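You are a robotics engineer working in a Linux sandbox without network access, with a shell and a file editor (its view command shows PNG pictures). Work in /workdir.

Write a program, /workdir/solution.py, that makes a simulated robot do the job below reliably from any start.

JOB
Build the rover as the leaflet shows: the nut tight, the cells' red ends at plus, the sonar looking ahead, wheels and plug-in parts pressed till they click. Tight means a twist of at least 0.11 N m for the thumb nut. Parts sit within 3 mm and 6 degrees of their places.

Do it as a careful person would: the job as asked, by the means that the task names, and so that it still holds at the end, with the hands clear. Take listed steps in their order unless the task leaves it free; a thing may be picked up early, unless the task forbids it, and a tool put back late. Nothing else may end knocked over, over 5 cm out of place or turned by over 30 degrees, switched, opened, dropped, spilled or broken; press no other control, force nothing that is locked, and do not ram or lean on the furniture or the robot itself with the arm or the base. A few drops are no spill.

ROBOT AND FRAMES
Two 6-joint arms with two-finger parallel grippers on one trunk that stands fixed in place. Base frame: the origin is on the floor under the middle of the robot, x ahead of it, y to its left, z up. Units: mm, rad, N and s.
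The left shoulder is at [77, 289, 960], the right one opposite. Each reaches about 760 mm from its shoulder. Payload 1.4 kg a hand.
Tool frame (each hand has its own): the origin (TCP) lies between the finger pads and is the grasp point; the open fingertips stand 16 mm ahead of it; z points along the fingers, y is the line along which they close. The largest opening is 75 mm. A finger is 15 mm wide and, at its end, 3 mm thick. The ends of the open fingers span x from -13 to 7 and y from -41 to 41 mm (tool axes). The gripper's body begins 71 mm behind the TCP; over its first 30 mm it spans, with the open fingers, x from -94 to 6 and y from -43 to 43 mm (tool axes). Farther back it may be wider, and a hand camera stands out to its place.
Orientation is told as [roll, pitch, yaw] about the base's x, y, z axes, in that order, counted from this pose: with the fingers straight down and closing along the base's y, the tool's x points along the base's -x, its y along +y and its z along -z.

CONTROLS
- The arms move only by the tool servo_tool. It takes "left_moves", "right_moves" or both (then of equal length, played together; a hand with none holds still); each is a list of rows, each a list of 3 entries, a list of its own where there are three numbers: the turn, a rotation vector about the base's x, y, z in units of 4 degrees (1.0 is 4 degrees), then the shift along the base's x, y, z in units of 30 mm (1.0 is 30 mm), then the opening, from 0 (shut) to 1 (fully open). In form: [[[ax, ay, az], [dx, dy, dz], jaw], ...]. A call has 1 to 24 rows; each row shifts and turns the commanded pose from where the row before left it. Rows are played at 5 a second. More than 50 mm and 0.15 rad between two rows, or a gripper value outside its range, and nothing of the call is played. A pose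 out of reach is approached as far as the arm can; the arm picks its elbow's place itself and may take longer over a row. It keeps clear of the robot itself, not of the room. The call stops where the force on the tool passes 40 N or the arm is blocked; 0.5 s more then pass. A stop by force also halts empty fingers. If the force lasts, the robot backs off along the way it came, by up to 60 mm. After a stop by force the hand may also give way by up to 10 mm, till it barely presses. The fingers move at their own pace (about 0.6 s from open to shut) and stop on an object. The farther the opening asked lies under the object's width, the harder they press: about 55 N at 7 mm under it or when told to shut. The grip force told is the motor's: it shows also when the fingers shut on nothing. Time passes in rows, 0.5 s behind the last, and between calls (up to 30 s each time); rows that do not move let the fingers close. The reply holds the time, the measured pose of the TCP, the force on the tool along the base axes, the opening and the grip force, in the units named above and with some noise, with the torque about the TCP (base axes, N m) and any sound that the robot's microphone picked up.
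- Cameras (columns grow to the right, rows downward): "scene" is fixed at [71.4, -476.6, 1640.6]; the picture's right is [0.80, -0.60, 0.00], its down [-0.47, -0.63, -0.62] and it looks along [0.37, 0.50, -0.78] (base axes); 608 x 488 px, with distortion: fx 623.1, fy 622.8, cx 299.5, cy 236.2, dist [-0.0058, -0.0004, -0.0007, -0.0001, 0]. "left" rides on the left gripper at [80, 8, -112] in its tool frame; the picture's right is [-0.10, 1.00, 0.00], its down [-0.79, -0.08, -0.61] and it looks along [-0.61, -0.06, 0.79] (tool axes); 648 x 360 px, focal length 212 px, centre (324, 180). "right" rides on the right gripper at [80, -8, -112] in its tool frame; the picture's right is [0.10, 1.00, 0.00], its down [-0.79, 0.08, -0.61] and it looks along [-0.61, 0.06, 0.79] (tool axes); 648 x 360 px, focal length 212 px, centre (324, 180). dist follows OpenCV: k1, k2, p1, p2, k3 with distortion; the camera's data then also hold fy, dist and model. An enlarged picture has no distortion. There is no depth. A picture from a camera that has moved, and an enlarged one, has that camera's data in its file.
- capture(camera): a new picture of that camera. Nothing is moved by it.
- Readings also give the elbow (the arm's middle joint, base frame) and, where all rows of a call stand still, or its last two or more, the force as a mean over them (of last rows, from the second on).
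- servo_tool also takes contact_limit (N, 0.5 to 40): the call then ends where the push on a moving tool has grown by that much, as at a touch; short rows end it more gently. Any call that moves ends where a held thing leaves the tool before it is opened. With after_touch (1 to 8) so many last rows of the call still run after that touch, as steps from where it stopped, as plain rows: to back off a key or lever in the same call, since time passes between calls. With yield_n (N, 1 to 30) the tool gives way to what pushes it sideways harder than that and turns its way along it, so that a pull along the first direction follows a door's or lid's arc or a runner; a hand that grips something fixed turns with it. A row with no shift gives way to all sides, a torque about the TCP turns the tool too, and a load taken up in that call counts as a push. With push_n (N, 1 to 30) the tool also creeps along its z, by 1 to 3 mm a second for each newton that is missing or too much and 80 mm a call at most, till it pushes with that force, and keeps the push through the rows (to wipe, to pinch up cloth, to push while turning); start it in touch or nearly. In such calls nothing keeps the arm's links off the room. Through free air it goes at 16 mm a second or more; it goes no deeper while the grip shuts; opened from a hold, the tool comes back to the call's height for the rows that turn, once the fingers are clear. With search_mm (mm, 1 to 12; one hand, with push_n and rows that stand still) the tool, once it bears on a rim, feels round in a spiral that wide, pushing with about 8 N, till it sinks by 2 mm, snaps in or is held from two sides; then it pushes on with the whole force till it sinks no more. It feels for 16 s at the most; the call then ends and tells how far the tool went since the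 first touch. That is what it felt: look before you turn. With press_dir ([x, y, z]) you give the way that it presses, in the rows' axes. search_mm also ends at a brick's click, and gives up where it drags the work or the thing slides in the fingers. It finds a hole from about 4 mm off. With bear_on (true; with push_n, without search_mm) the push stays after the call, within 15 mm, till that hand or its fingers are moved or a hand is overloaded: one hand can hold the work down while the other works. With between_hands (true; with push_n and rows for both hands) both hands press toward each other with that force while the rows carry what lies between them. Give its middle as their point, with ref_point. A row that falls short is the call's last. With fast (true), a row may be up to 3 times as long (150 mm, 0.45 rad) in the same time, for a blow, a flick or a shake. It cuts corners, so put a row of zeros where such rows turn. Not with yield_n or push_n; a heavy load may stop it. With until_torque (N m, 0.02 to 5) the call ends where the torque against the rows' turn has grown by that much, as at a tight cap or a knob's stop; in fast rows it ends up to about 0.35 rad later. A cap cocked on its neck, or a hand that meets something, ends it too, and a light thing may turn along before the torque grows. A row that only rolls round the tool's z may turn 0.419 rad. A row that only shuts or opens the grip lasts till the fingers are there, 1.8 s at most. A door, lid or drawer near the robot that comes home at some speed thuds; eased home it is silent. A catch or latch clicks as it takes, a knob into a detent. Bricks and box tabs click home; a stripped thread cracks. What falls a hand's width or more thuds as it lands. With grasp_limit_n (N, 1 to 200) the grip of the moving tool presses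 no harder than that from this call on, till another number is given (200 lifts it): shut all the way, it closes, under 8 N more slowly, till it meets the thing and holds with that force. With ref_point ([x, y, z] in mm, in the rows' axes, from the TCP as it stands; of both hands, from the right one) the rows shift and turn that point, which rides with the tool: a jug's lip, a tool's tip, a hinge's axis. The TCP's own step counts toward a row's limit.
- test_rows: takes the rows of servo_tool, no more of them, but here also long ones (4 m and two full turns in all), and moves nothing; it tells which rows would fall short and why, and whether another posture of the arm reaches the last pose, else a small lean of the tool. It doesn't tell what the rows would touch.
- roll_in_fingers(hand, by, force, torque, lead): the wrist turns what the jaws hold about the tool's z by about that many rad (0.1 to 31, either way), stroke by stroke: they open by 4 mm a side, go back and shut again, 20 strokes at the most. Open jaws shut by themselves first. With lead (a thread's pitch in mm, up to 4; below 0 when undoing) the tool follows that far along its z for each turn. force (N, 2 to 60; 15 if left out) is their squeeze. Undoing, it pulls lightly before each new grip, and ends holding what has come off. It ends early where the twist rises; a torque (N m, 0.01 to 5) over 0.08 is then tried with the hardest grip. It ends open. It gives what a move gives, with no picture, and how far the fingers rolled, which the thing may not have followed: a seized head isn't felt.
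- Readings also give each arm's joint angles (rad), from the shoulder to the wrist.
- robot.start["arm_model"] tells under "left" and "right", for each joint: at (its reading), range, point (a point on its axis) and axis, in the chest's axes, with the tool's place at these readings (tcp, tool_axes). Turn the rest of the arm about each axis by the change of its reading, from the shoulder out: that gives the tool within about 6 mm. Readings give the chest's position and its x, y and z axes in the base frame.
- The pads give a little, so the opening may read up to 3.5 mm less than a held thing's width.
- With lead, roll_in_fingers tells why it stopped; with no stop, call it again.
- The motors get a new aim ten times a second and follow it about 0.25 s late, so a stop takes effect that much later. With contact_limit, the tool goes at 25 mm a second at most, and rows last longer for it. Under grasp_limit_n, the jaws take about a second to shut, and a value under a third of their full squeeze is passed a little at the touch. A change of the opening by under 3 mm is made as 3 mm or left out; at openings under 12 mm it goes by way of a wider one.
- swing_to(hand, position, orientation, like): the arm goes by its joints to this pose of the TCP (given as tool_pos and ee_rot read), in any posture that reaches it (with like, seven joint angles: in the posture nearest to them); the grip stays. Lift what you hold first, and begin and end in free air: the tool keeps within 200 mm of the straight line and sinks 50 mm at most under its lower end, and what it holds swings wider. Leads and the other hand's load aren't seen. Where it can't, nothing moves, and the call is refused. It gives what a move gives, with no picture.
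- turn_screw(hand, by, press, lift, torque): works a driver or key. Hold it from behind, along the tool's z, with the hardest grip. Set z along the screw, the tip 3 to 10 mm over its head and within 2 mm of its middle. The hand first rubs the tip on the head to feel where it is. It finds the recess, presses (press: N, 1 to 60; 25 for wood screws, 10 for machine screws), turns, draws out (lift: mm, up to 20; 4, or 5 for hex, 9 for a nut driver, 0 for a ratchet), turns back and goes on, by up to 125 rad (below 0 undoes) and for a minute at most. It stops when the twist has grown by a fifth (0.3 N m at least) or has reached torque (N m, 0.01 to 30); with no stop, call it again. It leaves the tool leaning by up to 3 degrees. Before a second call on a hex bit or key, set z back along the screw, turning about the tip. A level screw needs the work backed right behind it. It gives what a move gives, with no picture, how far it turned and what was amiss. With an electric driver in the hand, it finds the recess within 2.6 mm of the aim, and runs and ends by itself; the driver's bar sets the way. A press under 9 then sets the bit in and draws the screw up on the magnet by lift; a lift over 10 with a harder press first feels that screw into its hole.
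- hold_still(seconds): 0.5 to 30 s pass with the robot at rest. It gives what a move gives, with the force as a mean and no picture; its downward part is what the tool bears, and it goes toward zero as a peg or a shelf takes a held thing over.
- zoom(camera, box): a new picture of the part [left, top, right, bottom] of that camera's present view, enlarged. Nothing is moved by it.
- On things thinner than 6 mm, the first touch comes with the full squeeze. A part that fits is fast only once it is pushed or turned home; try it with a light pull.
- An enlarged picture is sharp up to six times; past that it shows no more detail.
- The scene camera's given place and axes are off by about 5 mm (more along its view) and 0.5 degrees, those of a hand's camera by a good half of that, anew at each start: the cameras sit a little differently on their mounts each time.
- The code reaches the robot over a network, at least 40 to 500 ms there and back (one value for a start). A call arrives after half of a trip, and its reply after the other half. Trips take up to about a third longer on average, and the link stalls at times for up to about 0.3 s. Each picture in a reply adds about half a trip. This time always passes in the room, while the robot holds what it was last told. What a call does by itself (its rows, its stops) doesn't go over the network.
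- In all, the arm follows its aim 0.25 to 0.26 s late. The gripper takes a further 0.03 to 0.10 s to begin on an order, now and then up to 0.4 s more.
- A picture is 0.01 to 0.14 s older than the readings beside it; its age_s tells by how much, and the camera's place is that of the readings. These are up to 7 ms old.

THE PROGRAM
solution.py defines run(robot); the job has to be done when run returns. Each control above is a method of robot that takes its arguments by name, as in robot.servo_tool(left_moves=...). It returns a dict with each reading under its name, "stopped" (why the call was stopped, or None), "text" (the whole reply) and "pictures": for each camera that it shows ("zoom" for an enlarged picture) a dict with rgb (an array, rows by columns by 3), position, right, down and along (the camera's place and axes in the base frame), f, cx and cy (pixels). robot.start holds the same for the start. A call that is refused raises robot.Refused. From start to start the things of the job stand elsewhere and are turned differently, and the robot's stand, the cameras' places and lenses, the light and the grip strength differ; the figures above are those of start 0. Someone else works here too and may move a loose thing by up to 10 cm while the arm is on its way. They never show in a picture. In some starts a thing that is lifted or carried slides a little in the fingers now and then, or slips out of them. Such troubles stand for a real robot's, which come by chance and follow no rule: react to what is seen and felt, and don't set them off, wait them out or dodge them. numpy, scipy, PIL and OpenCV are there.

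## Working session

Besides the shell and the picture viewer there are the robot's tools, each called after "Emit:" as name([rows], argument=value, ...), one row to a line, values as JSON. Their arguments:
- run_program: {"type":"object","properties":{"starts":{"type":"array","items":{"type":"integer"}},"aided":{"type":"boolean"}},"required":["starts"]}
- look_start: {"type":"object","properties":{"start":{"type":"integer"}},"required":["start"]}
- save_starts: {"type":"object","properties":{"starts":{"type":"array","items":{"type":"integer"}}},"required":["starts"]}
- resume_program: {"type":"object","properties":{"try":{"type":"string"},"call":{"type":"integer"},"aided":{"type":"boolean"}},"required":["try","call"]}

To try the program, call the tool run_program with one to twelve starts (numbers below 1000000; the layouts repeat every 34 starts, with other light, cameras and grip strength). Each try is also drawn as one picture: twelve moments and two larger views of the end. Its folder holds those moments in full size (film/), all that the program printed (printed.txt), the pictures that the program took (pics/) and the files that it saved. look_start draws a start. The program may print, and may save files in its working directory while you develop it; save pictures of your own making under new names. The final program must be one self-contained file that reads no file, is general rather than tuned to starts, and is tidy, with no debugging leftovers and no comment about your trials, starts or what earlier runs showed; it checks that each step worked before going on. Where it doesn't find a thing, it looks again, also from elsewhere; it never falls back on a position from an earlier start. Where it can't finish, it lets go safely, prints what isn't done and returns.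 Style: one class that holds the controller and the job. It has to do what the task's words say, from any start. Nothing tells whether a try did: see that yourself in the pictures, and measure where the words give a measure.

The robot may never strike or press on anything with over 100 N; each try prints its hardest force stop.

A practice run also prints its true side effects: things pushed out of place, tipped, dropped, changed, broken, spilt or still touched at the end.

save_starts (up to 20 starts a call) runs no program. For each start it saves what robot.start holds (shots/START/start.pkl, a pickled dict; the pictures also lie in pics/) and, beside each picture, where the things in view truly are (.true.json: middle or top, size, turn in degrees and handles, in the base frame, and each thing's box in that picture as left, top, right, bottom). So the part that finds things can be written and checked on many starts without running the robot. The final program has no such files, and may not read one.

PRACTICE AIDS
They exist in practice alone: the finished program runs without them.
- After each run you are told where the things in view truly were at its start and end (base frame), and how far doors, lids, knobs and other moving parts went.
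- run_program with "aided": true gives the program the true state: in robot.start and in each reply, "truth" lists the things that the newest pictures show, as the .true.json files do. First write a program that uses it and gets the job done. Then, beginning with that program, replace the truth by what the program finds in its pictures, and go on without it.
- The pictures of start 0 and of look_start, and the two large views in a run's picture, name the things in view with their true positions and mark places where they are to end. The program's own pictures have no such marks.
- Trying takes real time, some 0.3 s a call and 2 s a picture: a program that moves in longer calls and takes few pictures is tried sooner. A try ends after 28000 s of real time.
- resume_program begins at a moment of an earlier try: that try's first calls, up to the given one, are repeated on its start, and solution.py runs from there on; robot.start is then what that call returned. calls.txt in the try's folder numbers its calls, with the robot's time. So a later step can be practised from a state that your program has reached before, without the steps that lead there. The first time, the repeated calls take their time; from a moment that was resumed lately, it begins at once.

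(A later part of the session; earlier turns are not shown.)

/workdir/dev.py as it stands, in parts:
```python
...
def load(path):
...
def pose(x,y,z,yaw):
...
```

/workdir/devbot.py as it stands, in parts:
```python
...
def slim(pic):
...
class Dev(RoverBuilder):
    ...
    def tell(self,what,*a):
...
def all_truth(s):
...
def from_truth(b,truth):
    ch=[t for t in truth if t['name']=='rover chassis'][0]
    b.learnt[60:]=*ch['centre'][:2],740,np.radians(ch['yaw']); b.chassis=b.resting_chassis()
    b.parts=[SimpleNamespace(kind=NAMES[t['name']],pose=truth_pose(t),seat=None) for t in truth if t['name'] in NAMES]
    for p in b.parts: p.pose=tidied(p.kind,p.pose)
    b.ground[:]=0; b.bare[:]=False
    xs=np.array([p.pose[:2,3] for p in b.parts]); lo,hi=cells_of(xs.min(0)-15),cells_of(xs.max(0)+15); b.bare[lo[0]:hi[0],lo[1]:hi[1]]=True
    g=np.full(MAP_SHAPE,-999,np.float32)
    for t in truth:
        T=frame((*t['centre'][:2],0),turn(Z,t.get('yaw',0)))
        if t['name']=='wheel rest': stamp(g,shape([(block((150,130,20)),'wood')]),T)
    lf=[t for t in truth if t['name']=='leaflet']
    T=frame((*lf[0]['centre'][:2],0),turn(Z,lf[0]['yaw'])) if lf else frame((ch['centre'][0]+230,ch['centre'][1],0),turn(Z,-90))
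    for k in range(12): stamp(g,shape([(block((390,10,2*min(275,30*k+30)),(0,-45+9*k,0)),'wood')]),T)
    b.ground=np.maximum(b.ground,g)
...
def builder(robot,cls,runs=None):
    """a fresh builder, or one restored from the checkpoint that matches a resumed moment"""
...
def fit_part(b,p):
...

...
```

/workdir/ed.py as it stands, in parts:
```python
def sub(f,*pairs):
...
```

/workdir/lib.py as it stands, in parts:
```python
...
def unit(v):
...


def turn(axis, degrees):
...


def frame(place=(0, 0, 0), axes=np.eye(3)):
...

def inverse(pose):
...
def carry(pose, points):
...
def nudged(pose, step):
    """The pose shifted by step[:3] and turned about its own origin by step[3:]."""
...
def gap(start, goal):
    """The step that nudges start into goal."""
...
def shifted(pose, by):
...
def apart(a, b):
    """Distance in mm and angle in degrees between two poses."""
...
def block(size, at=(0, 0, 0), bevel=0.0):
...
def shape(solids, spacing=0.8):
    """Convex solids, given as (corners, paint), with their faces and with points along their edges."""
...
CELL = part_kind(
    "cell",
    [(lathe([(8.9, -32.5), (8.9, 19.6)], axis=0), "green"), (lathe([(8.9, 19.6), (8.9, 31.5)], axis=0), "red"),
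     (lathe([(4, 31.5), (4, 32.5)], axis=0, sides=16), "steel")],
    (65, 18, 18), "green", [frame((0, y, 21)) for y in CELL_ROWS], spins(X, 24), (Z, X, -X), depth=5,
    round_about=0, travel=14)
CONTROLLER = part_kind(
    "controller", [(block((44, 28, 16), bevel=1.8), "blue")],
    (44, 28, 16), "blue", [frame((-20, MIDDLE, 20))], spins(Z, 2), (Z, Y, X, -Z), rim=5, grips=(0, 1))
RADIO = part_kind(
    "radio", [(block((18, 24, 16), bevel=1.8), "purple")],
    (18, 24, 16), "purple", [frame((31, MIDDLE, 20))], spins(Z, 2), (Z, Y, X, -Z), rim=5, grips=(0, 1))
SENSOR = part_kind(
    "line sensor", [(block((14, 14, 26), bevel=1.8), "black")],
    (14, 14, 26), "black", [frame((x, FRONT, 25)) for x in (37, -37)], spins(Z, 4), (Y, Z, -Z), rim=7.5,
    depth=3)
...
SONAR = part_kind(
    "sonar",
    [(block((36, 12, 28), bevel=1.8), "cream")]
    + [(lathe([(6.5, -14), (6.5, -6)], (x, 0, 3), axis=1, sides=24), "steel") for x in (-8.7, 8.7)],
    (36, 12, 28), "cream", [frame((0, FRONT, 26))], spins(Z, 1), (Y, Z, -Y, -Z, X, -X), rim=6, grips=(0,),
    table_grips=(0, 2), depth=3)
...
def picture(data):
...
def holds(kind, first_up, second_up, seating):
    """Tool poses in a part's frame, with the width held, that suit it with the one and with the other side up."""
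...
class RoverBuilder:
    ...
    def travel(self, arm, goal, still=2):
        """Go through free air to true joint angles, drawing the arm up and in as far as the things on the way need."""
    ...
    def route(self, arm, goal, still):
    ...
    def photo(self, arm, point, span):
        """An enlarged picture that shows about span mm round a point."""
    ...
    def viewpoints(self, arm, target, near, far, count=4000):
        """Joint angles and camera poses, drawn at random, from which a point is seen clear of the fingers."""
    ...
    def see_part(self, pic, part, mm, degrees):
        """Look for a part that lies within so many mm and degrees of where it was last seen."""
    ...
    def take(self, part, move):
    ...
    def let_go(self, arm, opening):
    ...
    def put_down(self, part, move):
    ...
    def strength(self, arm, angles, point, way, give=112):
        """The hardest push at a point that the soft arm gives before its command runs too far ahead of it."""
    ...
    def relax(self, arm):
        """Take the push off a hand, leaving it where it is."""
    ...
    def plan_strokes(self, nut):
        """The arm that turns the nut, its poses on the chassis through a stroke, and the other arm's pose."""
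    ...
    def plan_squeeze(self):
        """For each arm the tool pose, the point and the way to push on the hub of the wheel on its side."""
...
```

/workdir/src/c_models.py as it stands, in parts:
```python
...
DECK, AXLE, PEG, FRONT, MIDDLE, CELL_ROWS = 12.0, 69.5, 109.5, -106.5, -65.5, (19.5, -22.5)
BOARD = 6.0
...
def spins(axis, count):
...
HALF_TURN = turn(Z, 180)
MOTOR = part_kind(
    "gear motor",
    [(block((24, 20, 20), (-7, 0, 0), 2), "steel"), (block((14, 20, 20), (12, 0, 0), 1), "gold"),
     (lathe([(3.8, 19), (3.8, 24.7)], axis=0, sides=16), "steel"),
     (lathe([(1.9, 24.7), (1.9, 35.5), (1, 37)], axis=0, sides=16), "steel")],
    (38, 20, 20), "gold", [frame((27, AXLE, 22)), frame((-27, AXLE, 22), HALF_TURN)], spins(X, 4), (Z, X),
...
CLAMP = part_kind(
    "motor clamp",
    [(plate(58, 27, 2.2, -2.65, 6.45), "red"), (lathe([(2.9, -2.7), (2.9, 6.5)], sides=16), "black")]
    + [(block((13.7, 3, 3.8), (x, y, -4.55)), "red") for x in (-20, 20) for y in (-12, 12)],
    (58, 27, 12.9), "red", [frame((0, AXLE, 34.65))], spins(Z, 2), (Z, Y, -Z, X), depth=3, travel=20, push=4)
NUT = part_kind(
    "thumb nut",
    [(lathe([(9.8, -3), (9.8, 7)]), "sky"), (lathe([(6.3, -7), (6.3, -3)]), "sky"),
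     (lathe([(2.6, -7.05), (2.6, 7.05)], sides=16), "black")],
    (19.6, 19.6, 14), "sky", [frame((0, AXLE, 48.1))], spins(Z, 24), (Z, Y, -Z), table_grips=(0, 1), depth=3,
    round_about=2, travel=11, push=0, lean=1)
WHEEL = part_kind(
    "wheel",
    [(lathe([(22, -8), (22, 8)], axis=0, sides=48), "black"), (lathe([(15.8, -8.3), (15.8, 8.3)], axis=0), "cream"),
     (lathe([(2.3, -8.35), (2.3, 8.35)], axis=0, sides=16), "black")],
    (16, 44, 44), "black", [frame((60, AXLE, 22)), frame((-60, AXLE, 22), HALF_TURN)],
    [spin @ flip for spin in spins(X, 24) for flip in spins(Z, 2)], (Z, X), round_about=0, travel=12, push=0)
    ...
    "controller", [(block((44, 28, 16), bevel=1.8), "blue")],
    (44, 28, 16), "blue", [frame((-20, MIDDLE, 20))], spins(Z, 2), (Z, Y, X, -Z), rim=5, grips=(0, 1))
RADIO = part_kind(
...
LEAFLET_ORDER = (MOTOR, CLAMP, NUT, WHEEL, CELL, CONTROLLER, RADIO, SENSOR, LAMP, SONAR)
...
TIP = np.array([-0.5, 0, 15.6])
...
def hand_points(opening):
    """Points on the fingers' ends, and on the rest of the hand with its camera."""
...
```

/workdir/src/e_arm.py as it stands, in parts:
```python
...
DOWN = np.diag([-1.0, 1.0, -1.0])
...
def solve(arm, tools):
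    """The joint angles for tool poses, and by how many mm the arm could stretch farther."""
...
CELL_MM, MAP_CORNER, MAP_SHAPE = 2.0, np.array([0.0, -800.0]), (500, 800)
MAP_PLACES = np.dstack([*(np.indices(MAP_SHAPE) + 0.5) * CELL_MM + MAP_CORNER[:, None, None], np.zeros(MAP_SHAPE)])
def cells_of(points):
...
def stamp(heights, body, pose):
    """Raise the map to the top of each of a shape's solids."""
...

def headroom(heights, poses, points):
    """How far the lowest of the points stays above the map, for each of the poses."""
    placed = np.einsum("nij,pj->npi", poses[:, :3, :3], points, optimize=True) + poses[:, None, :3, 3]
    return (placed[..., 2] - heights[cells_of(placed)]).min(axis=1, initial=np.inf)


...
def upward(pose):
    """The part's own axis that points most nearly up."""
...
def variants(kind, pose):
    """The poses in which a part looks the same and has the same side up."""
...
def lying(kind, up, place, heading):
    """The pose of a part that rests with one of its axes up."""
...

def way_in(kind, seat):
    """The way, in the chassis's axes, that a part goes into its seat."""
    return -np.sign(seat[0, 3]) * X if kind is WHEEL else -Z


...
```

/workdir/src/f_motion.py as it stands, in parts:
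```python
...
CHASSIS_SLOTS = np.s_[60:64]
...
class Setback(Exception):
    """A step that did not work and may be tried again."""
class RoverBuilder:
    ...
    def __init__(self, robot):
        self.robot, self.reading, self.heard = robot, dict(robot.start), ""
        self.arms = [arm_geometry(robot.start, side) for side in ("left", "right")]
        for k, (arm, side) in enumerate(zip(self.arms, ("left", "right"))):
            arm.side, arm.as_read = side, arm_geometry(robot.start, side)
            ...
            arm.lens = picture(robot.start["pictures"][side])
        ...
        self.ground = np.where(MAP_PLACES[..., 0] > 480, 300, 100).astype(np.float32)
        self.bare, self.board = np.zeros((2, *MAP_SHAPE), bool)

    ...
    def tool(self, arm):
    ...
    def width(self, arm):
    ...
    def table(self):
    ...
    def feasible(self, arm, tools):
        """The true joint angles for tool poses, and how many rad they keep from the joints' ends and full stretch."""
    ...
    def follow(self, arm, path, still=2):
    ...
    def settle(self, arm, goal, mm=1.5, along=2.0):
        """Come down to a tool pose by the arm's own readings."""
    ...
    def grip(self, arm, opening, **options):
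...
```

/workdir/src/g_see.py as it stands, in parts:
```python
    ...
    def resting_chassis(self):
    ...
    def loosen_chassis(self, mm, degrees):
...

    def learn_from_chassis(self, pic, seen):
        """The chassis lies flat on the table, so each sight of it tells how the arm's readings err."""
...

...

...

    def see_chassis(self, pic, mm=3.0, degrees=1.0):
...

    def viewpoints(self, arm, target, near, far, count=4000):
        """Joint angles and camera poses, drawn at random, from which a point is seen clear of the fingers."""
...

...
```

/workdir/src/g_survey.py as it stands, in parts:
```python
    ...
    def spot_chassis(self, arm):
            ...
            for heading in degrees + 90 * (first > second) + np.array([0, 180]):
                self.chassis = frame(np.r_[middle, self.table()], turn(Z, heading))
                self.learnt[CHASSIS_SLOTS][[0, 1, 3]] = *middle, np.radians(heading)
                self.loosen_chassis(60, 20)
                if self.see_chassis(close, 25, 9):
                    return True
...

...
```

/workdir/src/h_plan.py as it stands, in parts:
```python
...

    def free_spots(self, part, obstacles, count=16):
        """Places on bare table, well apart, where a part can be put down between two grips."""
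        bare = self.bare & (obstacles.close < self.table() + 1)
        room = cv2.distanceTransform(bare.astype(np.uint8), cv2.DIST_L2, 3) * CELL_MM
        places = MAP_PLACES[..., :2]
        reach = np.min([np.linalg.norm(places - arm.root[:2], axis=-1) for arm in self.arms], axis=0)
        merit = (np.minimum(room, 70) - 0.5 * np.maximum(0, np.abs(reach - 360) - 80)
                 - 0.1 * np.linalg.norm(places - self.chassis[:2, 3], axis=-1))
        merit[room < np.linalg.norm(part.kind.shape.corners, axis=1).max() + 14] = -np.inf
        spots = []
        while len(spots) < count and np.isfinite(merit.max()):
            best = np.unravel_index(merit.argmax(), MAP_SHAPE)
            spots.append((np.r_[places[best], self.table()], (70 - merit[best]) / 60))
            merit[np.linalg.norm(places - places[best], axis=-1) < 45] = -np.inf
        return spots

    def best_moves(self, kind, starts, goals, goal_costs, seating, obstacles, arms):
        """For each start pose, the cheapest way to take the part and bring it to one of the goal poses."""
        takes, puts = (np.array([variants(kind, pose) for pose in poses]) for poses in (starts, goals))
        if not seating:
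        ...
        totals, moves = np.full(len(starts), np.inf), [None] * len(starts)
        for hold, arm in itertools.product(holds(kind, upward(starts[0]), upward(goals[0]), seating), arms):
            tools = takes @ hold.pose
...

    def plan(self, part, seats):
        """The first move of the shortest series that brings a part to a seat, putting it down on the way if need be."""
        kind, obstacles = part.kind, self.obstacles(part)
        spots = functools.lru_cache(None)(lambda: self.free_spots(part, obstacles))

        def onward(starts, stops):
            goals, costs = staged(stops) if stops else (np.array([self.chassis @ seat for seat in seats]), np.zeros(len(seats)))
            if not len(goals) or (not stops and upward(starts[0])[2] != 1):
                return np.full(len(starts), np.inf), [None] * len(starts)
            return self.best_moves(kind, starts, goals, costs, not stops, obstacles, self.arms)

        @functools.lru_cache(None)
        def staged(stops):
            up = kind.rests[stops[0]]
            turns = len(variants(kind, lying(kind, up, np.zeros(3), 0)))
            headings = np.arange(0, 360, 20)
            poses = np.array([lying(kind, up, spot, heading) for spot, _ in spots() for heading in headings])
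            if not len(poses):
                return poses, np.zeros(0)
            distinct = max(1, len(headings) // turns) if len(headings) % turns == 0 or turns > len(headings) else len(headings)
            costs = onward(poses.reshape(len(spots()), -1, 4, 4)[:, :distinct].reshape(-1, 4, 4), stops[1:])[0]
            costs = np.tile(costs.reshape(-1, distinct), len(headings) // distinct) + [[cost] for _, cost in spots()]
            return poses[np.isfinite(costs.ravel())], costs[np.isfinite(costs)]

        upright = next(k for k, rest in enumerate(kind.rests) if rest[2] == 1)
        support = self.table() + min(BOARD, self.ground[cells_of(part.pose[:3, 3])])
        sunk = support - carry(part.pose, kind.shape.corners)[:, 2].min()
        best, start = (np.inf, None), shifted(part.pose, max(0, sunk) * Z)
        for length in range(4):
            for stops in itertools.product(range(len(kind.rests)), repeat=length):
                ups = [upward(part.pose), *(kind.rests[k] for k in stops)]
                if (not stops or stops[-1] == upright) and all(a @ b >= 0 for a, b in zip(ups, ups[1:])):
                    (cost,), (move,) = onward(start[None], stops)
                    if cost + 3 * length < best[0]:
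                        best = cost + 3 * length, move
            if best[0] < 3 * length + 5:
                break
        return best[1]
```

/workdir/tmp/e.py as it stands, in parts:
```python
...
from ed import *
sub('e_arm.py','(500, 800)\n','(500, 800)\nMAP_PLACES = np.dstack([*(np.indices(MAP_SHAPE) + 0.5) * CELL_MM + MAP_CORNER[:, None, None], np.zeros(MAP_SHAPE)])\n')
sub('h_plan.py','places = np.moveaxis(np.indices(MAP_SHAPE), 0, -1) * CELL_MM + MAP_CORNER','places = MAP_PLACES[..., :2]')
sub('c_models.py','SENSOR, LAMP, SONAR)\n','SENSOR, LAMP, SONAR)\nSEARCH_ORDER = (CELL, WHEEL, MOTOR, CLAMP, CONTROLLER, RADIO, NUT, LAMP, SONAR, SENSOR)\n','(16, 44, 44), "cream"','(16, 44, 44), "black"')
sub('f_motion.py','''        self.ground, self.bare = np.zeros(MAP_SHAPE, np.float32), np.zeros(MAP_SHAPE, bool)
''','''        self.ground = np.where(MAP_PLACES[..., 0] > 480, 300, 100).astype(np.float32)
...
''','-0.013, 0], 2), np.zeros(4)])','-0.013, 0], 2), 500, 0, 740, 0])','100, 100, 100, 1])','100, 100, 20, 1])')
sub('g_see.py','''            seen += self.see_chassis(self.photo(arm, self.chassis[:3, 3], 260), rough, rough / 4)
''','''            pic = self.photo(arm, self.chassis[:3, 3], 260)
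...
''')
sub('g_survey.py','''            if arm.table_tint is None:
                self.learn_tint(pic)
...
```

```bash
cd /workdir && ls runs/*/v*sonar* runs/*/v*sensor* 2>/dev/null | head -40; ls runs/025_start26/pics | head -5; cat t8.py | head -40; cat dev.py | head -60
```

```text
runs/024_start26/v002_sonar_0.80.jpg
runs/024_start26/v003_line_sensor_0.92.jpg
runs/024_start26/v016_line_sensor_0.93.jpg
runs/025_start26/v002_sonar_0.73.jpg
runs/025_start26/v003_line_sensor_0.92.jpg
runs/025_start26/v010_line_sensor_0.49.jpg
runs/025_start26/v016_line_sensor_0.93.jpg
000_left.json
000_left.png
000_right.json
000_right.png
000_scene.json
from lib import *
import pickle,json,time,sys
np.set_printoptions(precision=2,suppress=True,linewidth=200)
NAMES={'gear motor':MOTOR,'motor clamp':CLAMP,'thumb nut':NUT,'rover wheel':WHEEL,'round cell':CELL,'rover controller':CONTROLLER,'radio module':RADIO,'line sensor':SENSOR,'sonar module':SONAR,'tail lamp':LAMP}
def truth_pose(t):
    k=NAMES[t['name']]; R=turn(Z,t['yaw'])
    if k in(SENSOR,SONAR,LAMP): R=R@turn(X,90)
    if k in (MOTOR,WHEEL): R=R@turn(Z,-90) 
    mid=(k.shape.corners.max(0)+k.shape.corners.min(0))/2
    return frame(np.array(t['centre'])-R@mid,R)
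if __name__=='__main__':
  import dev
  for s in (13,):
    L=pickle.load(open(f'runs/008_start{s}/log.pkl','rb')); out=pickle.load(open('tmp/parts.pkl','rb'))
    for n in NAMES:
        E=[e for e in L if e['kind']==n]
        for e,(p,T) in zip(E,out[n][1]):
            W=p.pose@T; print(n,e['truth']['yaw'],e['truth']['tilt'],[round(np.degrees(np.arctan2(W[1,k],W[0,k]))) if abs(W[2,k])<.7 else 'up' for k in range(3)])
import cv2, json, numpy as np
from scipy.spatial.transform import Rotation as Rot
def load(path):
    d=json.load(open(path[:-4]+'.json')); d['rgb']=cv2.imread(path)[:,:,::-1].copy(); return d
def camT(p):
    T=np.eye(4); R=np.array([p['right'],p['down'],p['along']]).T
    u,s,vt=np.linalg.svd(R); T[:3,:3]=u@vt; T[:3,3]=p['position']; return T
def pose(x,y,z,yaw):
    T=np.eye(4); T[:3,:3]=Rot.from_euler('z',yaw,degrees=True).as_matrix(); T[:3,3]=x,y,z; return T
def proj(p,P,T=None):
    T=camT(p) if T is None else T
    d=(np.asarray(P,float)-T[:3,3])@T[:3,:3]
    return np.stack([p['cx']+p['f']*d[...,0]/d[...,2],p['cy']+p['f']*d[...,1]/d[...,2]],-1)
def rect(p,T,xr,yr,s,axes=(0,1),c=0,Tc=None):
    """picture on the plane (axes) of frame T at coordinate c of the third axis"""
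    xs=np.arange(xr[0],xr[1],1/s); ys=np.arange(yr[1],yr[0],-1/s)
    X,Y=np.meshgrid(xs,ys); P=np.full(X.shape+(3,),float(c)); P[...,axes[0]]=X; P[...,axes[1]]=Y
    uv=proj(p,P@T[:3,:3].T+T[:3,3],Tc).astype(np.float32)-0.5
    return cv2.remap(p['rgb'],uv[...,0],uv[...,1],cv2.INTER_CUBIC)[:,:,::-1].copy()
def grid(im,xr,yr,s,step=10):
    o=im.copy()
    for x in np.arange(np.ceil(xr[0]/step)*step,xr[1],step):
        u=int(round((x-xr[0])*s)); cv2.line(o,(u,0),(u,im.shape[0]),(255,255,0),1); cv2.putText(im,'%d'%x,(u+2,12),0,0.4,(0,0,255),1); cv2.putText(o,'%d'%x,(u+2,12),0,0.4,(0,0,255),1)
    for y in np.arange(np.ceil(yr[0]/step)*step,yr[1],step):
        v=int(round((yr[1]-y)*s)); cv2.line(o,(0,v),(im.shape[1],v),(255,255,0),1); cv2.putText(im,'%d'%y,(2,v-2),0,0.4,(0,0,255),1); cv2.putText(o,'%d'%y,(2,v-2),0,0.4,(0,0,255),1)
    return cv2.addWeighted(im,0.6,o,0.4,0)
def draw(pic,items,up=2,crop=None):
    import lib
    im=cv2.resize(np.clip(pic.rgb,0,255).astype(np.uint8)[:,:,::-1],None,fx=up,fy=up,interpolation=cv2.INTER_CUBIC)
    for k,(b,T) in enumerate(items):
        e=lib.edges_seen(pic,b,T,items[:k]+items[k+1:],most=3000)
        if not len(e.points): continue
        for (u,v),c in zip(lib.pixels(pic,lib.carry(T,e.points))*up,e.crease):
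            cv2.circle(im,(int((u-.5)*16),int((v-.5)*16)),12,(255,255,0) if c else (255,0,255),-1,cv2.LINE_AA,4)
    return im
```

```bash
cd /workdir && cat > solution.py <<'E'
import sys; sys.path.insert(0,'/workdir')
from devbot import *
@guarded
def run(robot):
    b,fresh=builder(robot,Dev); b.heard=''; b.quiet=('load','part')
    L,R=b.arms
    for a in b.arms: b.route(a,a.home,0)
    log=[]
    for p in [p for p in b.parts if p.kind in (SENSOR,SONAR)][:3]:
        for sgn in (1,-1):
            way=sgn*p.pose[:3,2]*0.85+0.5*Z
            A,C=b.viewpoints(R,p.pose[:3,3],150,400)
            k=np.argmax(unit(C[:,:3,3]-p.pose[:3,3])@way)
            b.travel(R,A[k],3); pic=b.photo(R,p.pose[:3,3],70); ok=b.see_part(pic,p,4,8)
            print(p.kind.name,ok,carry(inverse(p.pose),pic.pose[:3,3])); log.append((p.kind.name,p.pose,slim(pic)))
            cv2.imwrite('o%d.png'%len(log),pic.rgb[:,144:504,::-1])
    pickle.dump(log,open('log.pkl','wb'))
    for kind in (CELL,CONTROLLER,RADIO):
        for p in [p for p in b.parts if p.kind is kind and p.seat is None]: print(fit_part(b,p))
E
```

```text
(no output)
```

Emit:
resume_program(try="040_start26", call=511)

```text
start 26: the program ran to its end; ended at 1310 s after 209 calls; force stops 0; side effects: none; picture: runs/042_start26/film.png
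truly, at the start (base frame, mm): rover chassis middle [458.0, -83.0, 766.0], turned 109.0 degrees; gear motor middle [311.0, 108.0, 750.0], turned -126.0 degrees; gear motor middle [323.0, -219.0, 750.0], turned -95.0 degrees; motor clamp middle [474.0, 382.0, 746.0], turned -2.0 degrees; rover wheel middle [472.0, 180.0, 768.0], turned -168.0 degrees; round cell middle [440.0, 132.0, 755.0], turned -78.0 degrees; line sensor middle [276.0, -63.0, 747.0], turned 108.0 degrees; rover wheel middle [489.0, 102.0, 768.0], turned -168.0 degrees; round cell middle [401.0, 123.0, 755.0], turned -78.0 degrees; line sensor middle [407.0, -288.0, 747.0], turned 57.0 degrees; thumb nut middle [569.0, 45.0, 747.0], turned -1.0 degrees; rover controller middle [288.0, -288.0, 748.0], turned -89.0 degrees; radio module middle [314.0, -347.0, 748.0], turned 126.0 degrees; sonar module middle [547.0, -428.0, 750.0], turned 53.0 degrees; tail lamp middle [284.0, -127.0, 748.0], turned -123.0 degrees; small propeller middle [305.0, 545.0, 746.0], turned -86.0 degrees
truly, at the end (base frame, mm): rover chassis middle [451.0, -75.0, 766.0], turned 101.0 degrees; gear motor middle [390.0, -124.0, 762.0], turned 103.0 degrees; gear motor middle [376.0, -54.0, 762.0], turned 101.0 degrees; motor clamp middle [383.0, -89.0, 774.0], turned -79.0 degrees; rover wheel middle [394.0, -147.0, 762.0], turned 11.0 degrees; round cell middle [431.0, -79.0, 761.0], turned 101.0 degrees; line sensor middle [276.0, -63.0, 747.0], turned 108.0 degrees; rover wheel middle [371.0, -30.0, 762.0], turned -169.0 degrees; round cell middle [473.0, -71.0, 761.0], turned 101.0 degrees; thumb nut middle [382.0, -89.0, 788.0], turned -58.0 degrees; rover controller middle [519.0, -82.0, 760.0], turned -79.0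 degrees; radio module middle [509.0, -32.0, 760.0], turned 101.0 degrees; sonar module middle [547.0, -428.0, 750.0], turned 53.0 degrees; tail lamp middle [284.0, -127.0, 748.0], turned -123.0 degrees; leaflet middle [702.0, -55.0, 873.0], turned -90.0 degrees; wheel rest middle [447.0, 134.0, 747.0], turned -77.0 degrees
.4 -0.  -0.8 -0. ]
1124.7 miss [-0.8  1.8 14.1  0.7  0.4 -0.5]
1126.7 miss [-1.1  1.8  4.   0.5 -0.1  0. ]
1129.2 miss [-0.5  1.6 -0.3  0.6 -0.3 -0.1]
1131.7 miss [ 0.2 -0.3 -1.5  0.1 -0.4 -0.1]
1134.4 miss [ 1.4  0.3 -2.   0.3 -1.1 -0.2]
1137.0 miss [ 0.1 -0.2 -1.4  0.1 -0.6 -0.1]
1140.8 miss [  1.9   0.7 -10.5   1.3   0.7  -0. ]
1140.8 force [1.3 0.1 4.5] [450.14 -74.91]
1144.5 miss [ 1.5  0.4  4.  -0.4  0.1  0.1]
1148.2 pressed 12 [0.7 1.8 5. ]  16.8 [ 2.11 20.42 20.44]
1151.3 pressed 16 [-0.8 -0.5  2.9] snap 16.8 [ 2.77 20.83 15.66]
CK 630 cell
True
PLAN controller ('right', True, array([0., 0.]), np.float64(28.0))
1176.8 grip 28.0 26.9 [-0.   0.  -1.  -0.  -0.3 -0. ]
1183.6 miss [-0.5  4.7 11.   0.7 -0.2 -0.1]
1185.7 miss [-1.8  4.2  6.7  0.2  0.3  0.1]
1188.2 miss [-0.1  1.  -1.7 -0.5 -0.1 -0.1]
1192.3 miss [ 0.6 -0.7 -0.9 -0.2  0.5  0.1]
1192.3 force [ 0.3 -1.6  5.5] [451.28 -73.84]
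1197.3 miss [ 1.5 -0.4  2.   0.1 -1.  -0.2]
1200.0 miss [ 0.   1.4 -2.4  0.7 -0.6 -0.1]
1202.7 miss [-1.   2.6 -3.5  1.  -0.1  0.3]
1205.2 miss [-0.9  1.6 -0.2  0.4 -0.4 -0.1]
1208.0 miss [-0.1 -0.7 -2.7 -0.2 -0.6 -0. ]
1210.7 miss [-1.4  3.6 -2.3  0.7 -0.4 -0.2]
1213.4 miss [-1.4  2.7  0.   0.2 -0.5 -0.1]
1216.1 miss [-0.5  0.5 -3.  -0.2 -0.8 -0.1]
1220.0 miss [-0.4  0.3 -3.   0.5 -0.4 -0. ]
1220.0 force [-3.8 -1.3  5.1] [450.8  -74.88]
1223.6 miss [-0.9 -0.2  2.1 -0.1  0.1 -0.4]
1227.6 pressed 12 [-3.6 -2.1  3.2]  26.9 [-21.7  -64.83  18.62]
1231.0 pressed 16 [-2.5 -1.2  3.6]  26.9 [-22.26 -64.78  18.41]
1234.1 pressed 20 [ 0.4 -0.8  4.2]  26.9 [-21.97 -65.58  18.75]
1237.3 pressed 24 [-2.  -1.   3.8]  26.9 [-22.13 -64.77  18.49]
1240.4 pressed 28 [3.2 1.4 6.4]  26.9 [-21.43 -65.63  18.64]
1243.5 pressed 32 [-0.1  1.   5.3] snap 26.9 [-21.97 -65.25  17.22]
CK 686 controller
True
PLAN radio ('right', True, array([12., 12.]), np.float64(18.0))
1267.0 grip 18.0 17.2 [-0.8  0.   0.1  0.  -0.1 -0. ]
1274.2 miss [ 9.3  1.4 12.3 -0.7 -0.1  1. ]
1276.4 miss [-2.1 -0.1  4.5 -0.1 -0.2 -0.1]
1279.4 miss [ 0.4 -2.5  3.8  0.1 -1.1  0.2]
1282.0 miss [-0.2  1.  -0.8  0.7 -1.  -0.4]
1286.0 miss [-0.2  0.5 -3.4  1.  -0.9 -0.5]
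1286.0 force [1.  0.9 6.3] [450.59 -73.53]
1289.8 miss [-0.1  1.   1.7 -3.6  0.3 -0.2]
1293.9 pressed 12 [-3.7 -2.3  3.6]  17.2 [ 29.83 -65.16  20.12]
1297.1 pressed 16 [-3.4 -2.6  3.7]  17.2 [ 30.78 -64.8   20.11]
1300.2 pressed 20 [-1.6 -1.1  3. ]  17.2 [ 29.8  -65.07  20.84]
1303.4 pressed 24 [-1.4 -1.7  4.7] snap 17.2 [ 29.95 -65.52  19.17]
CK 720 radio
True
```

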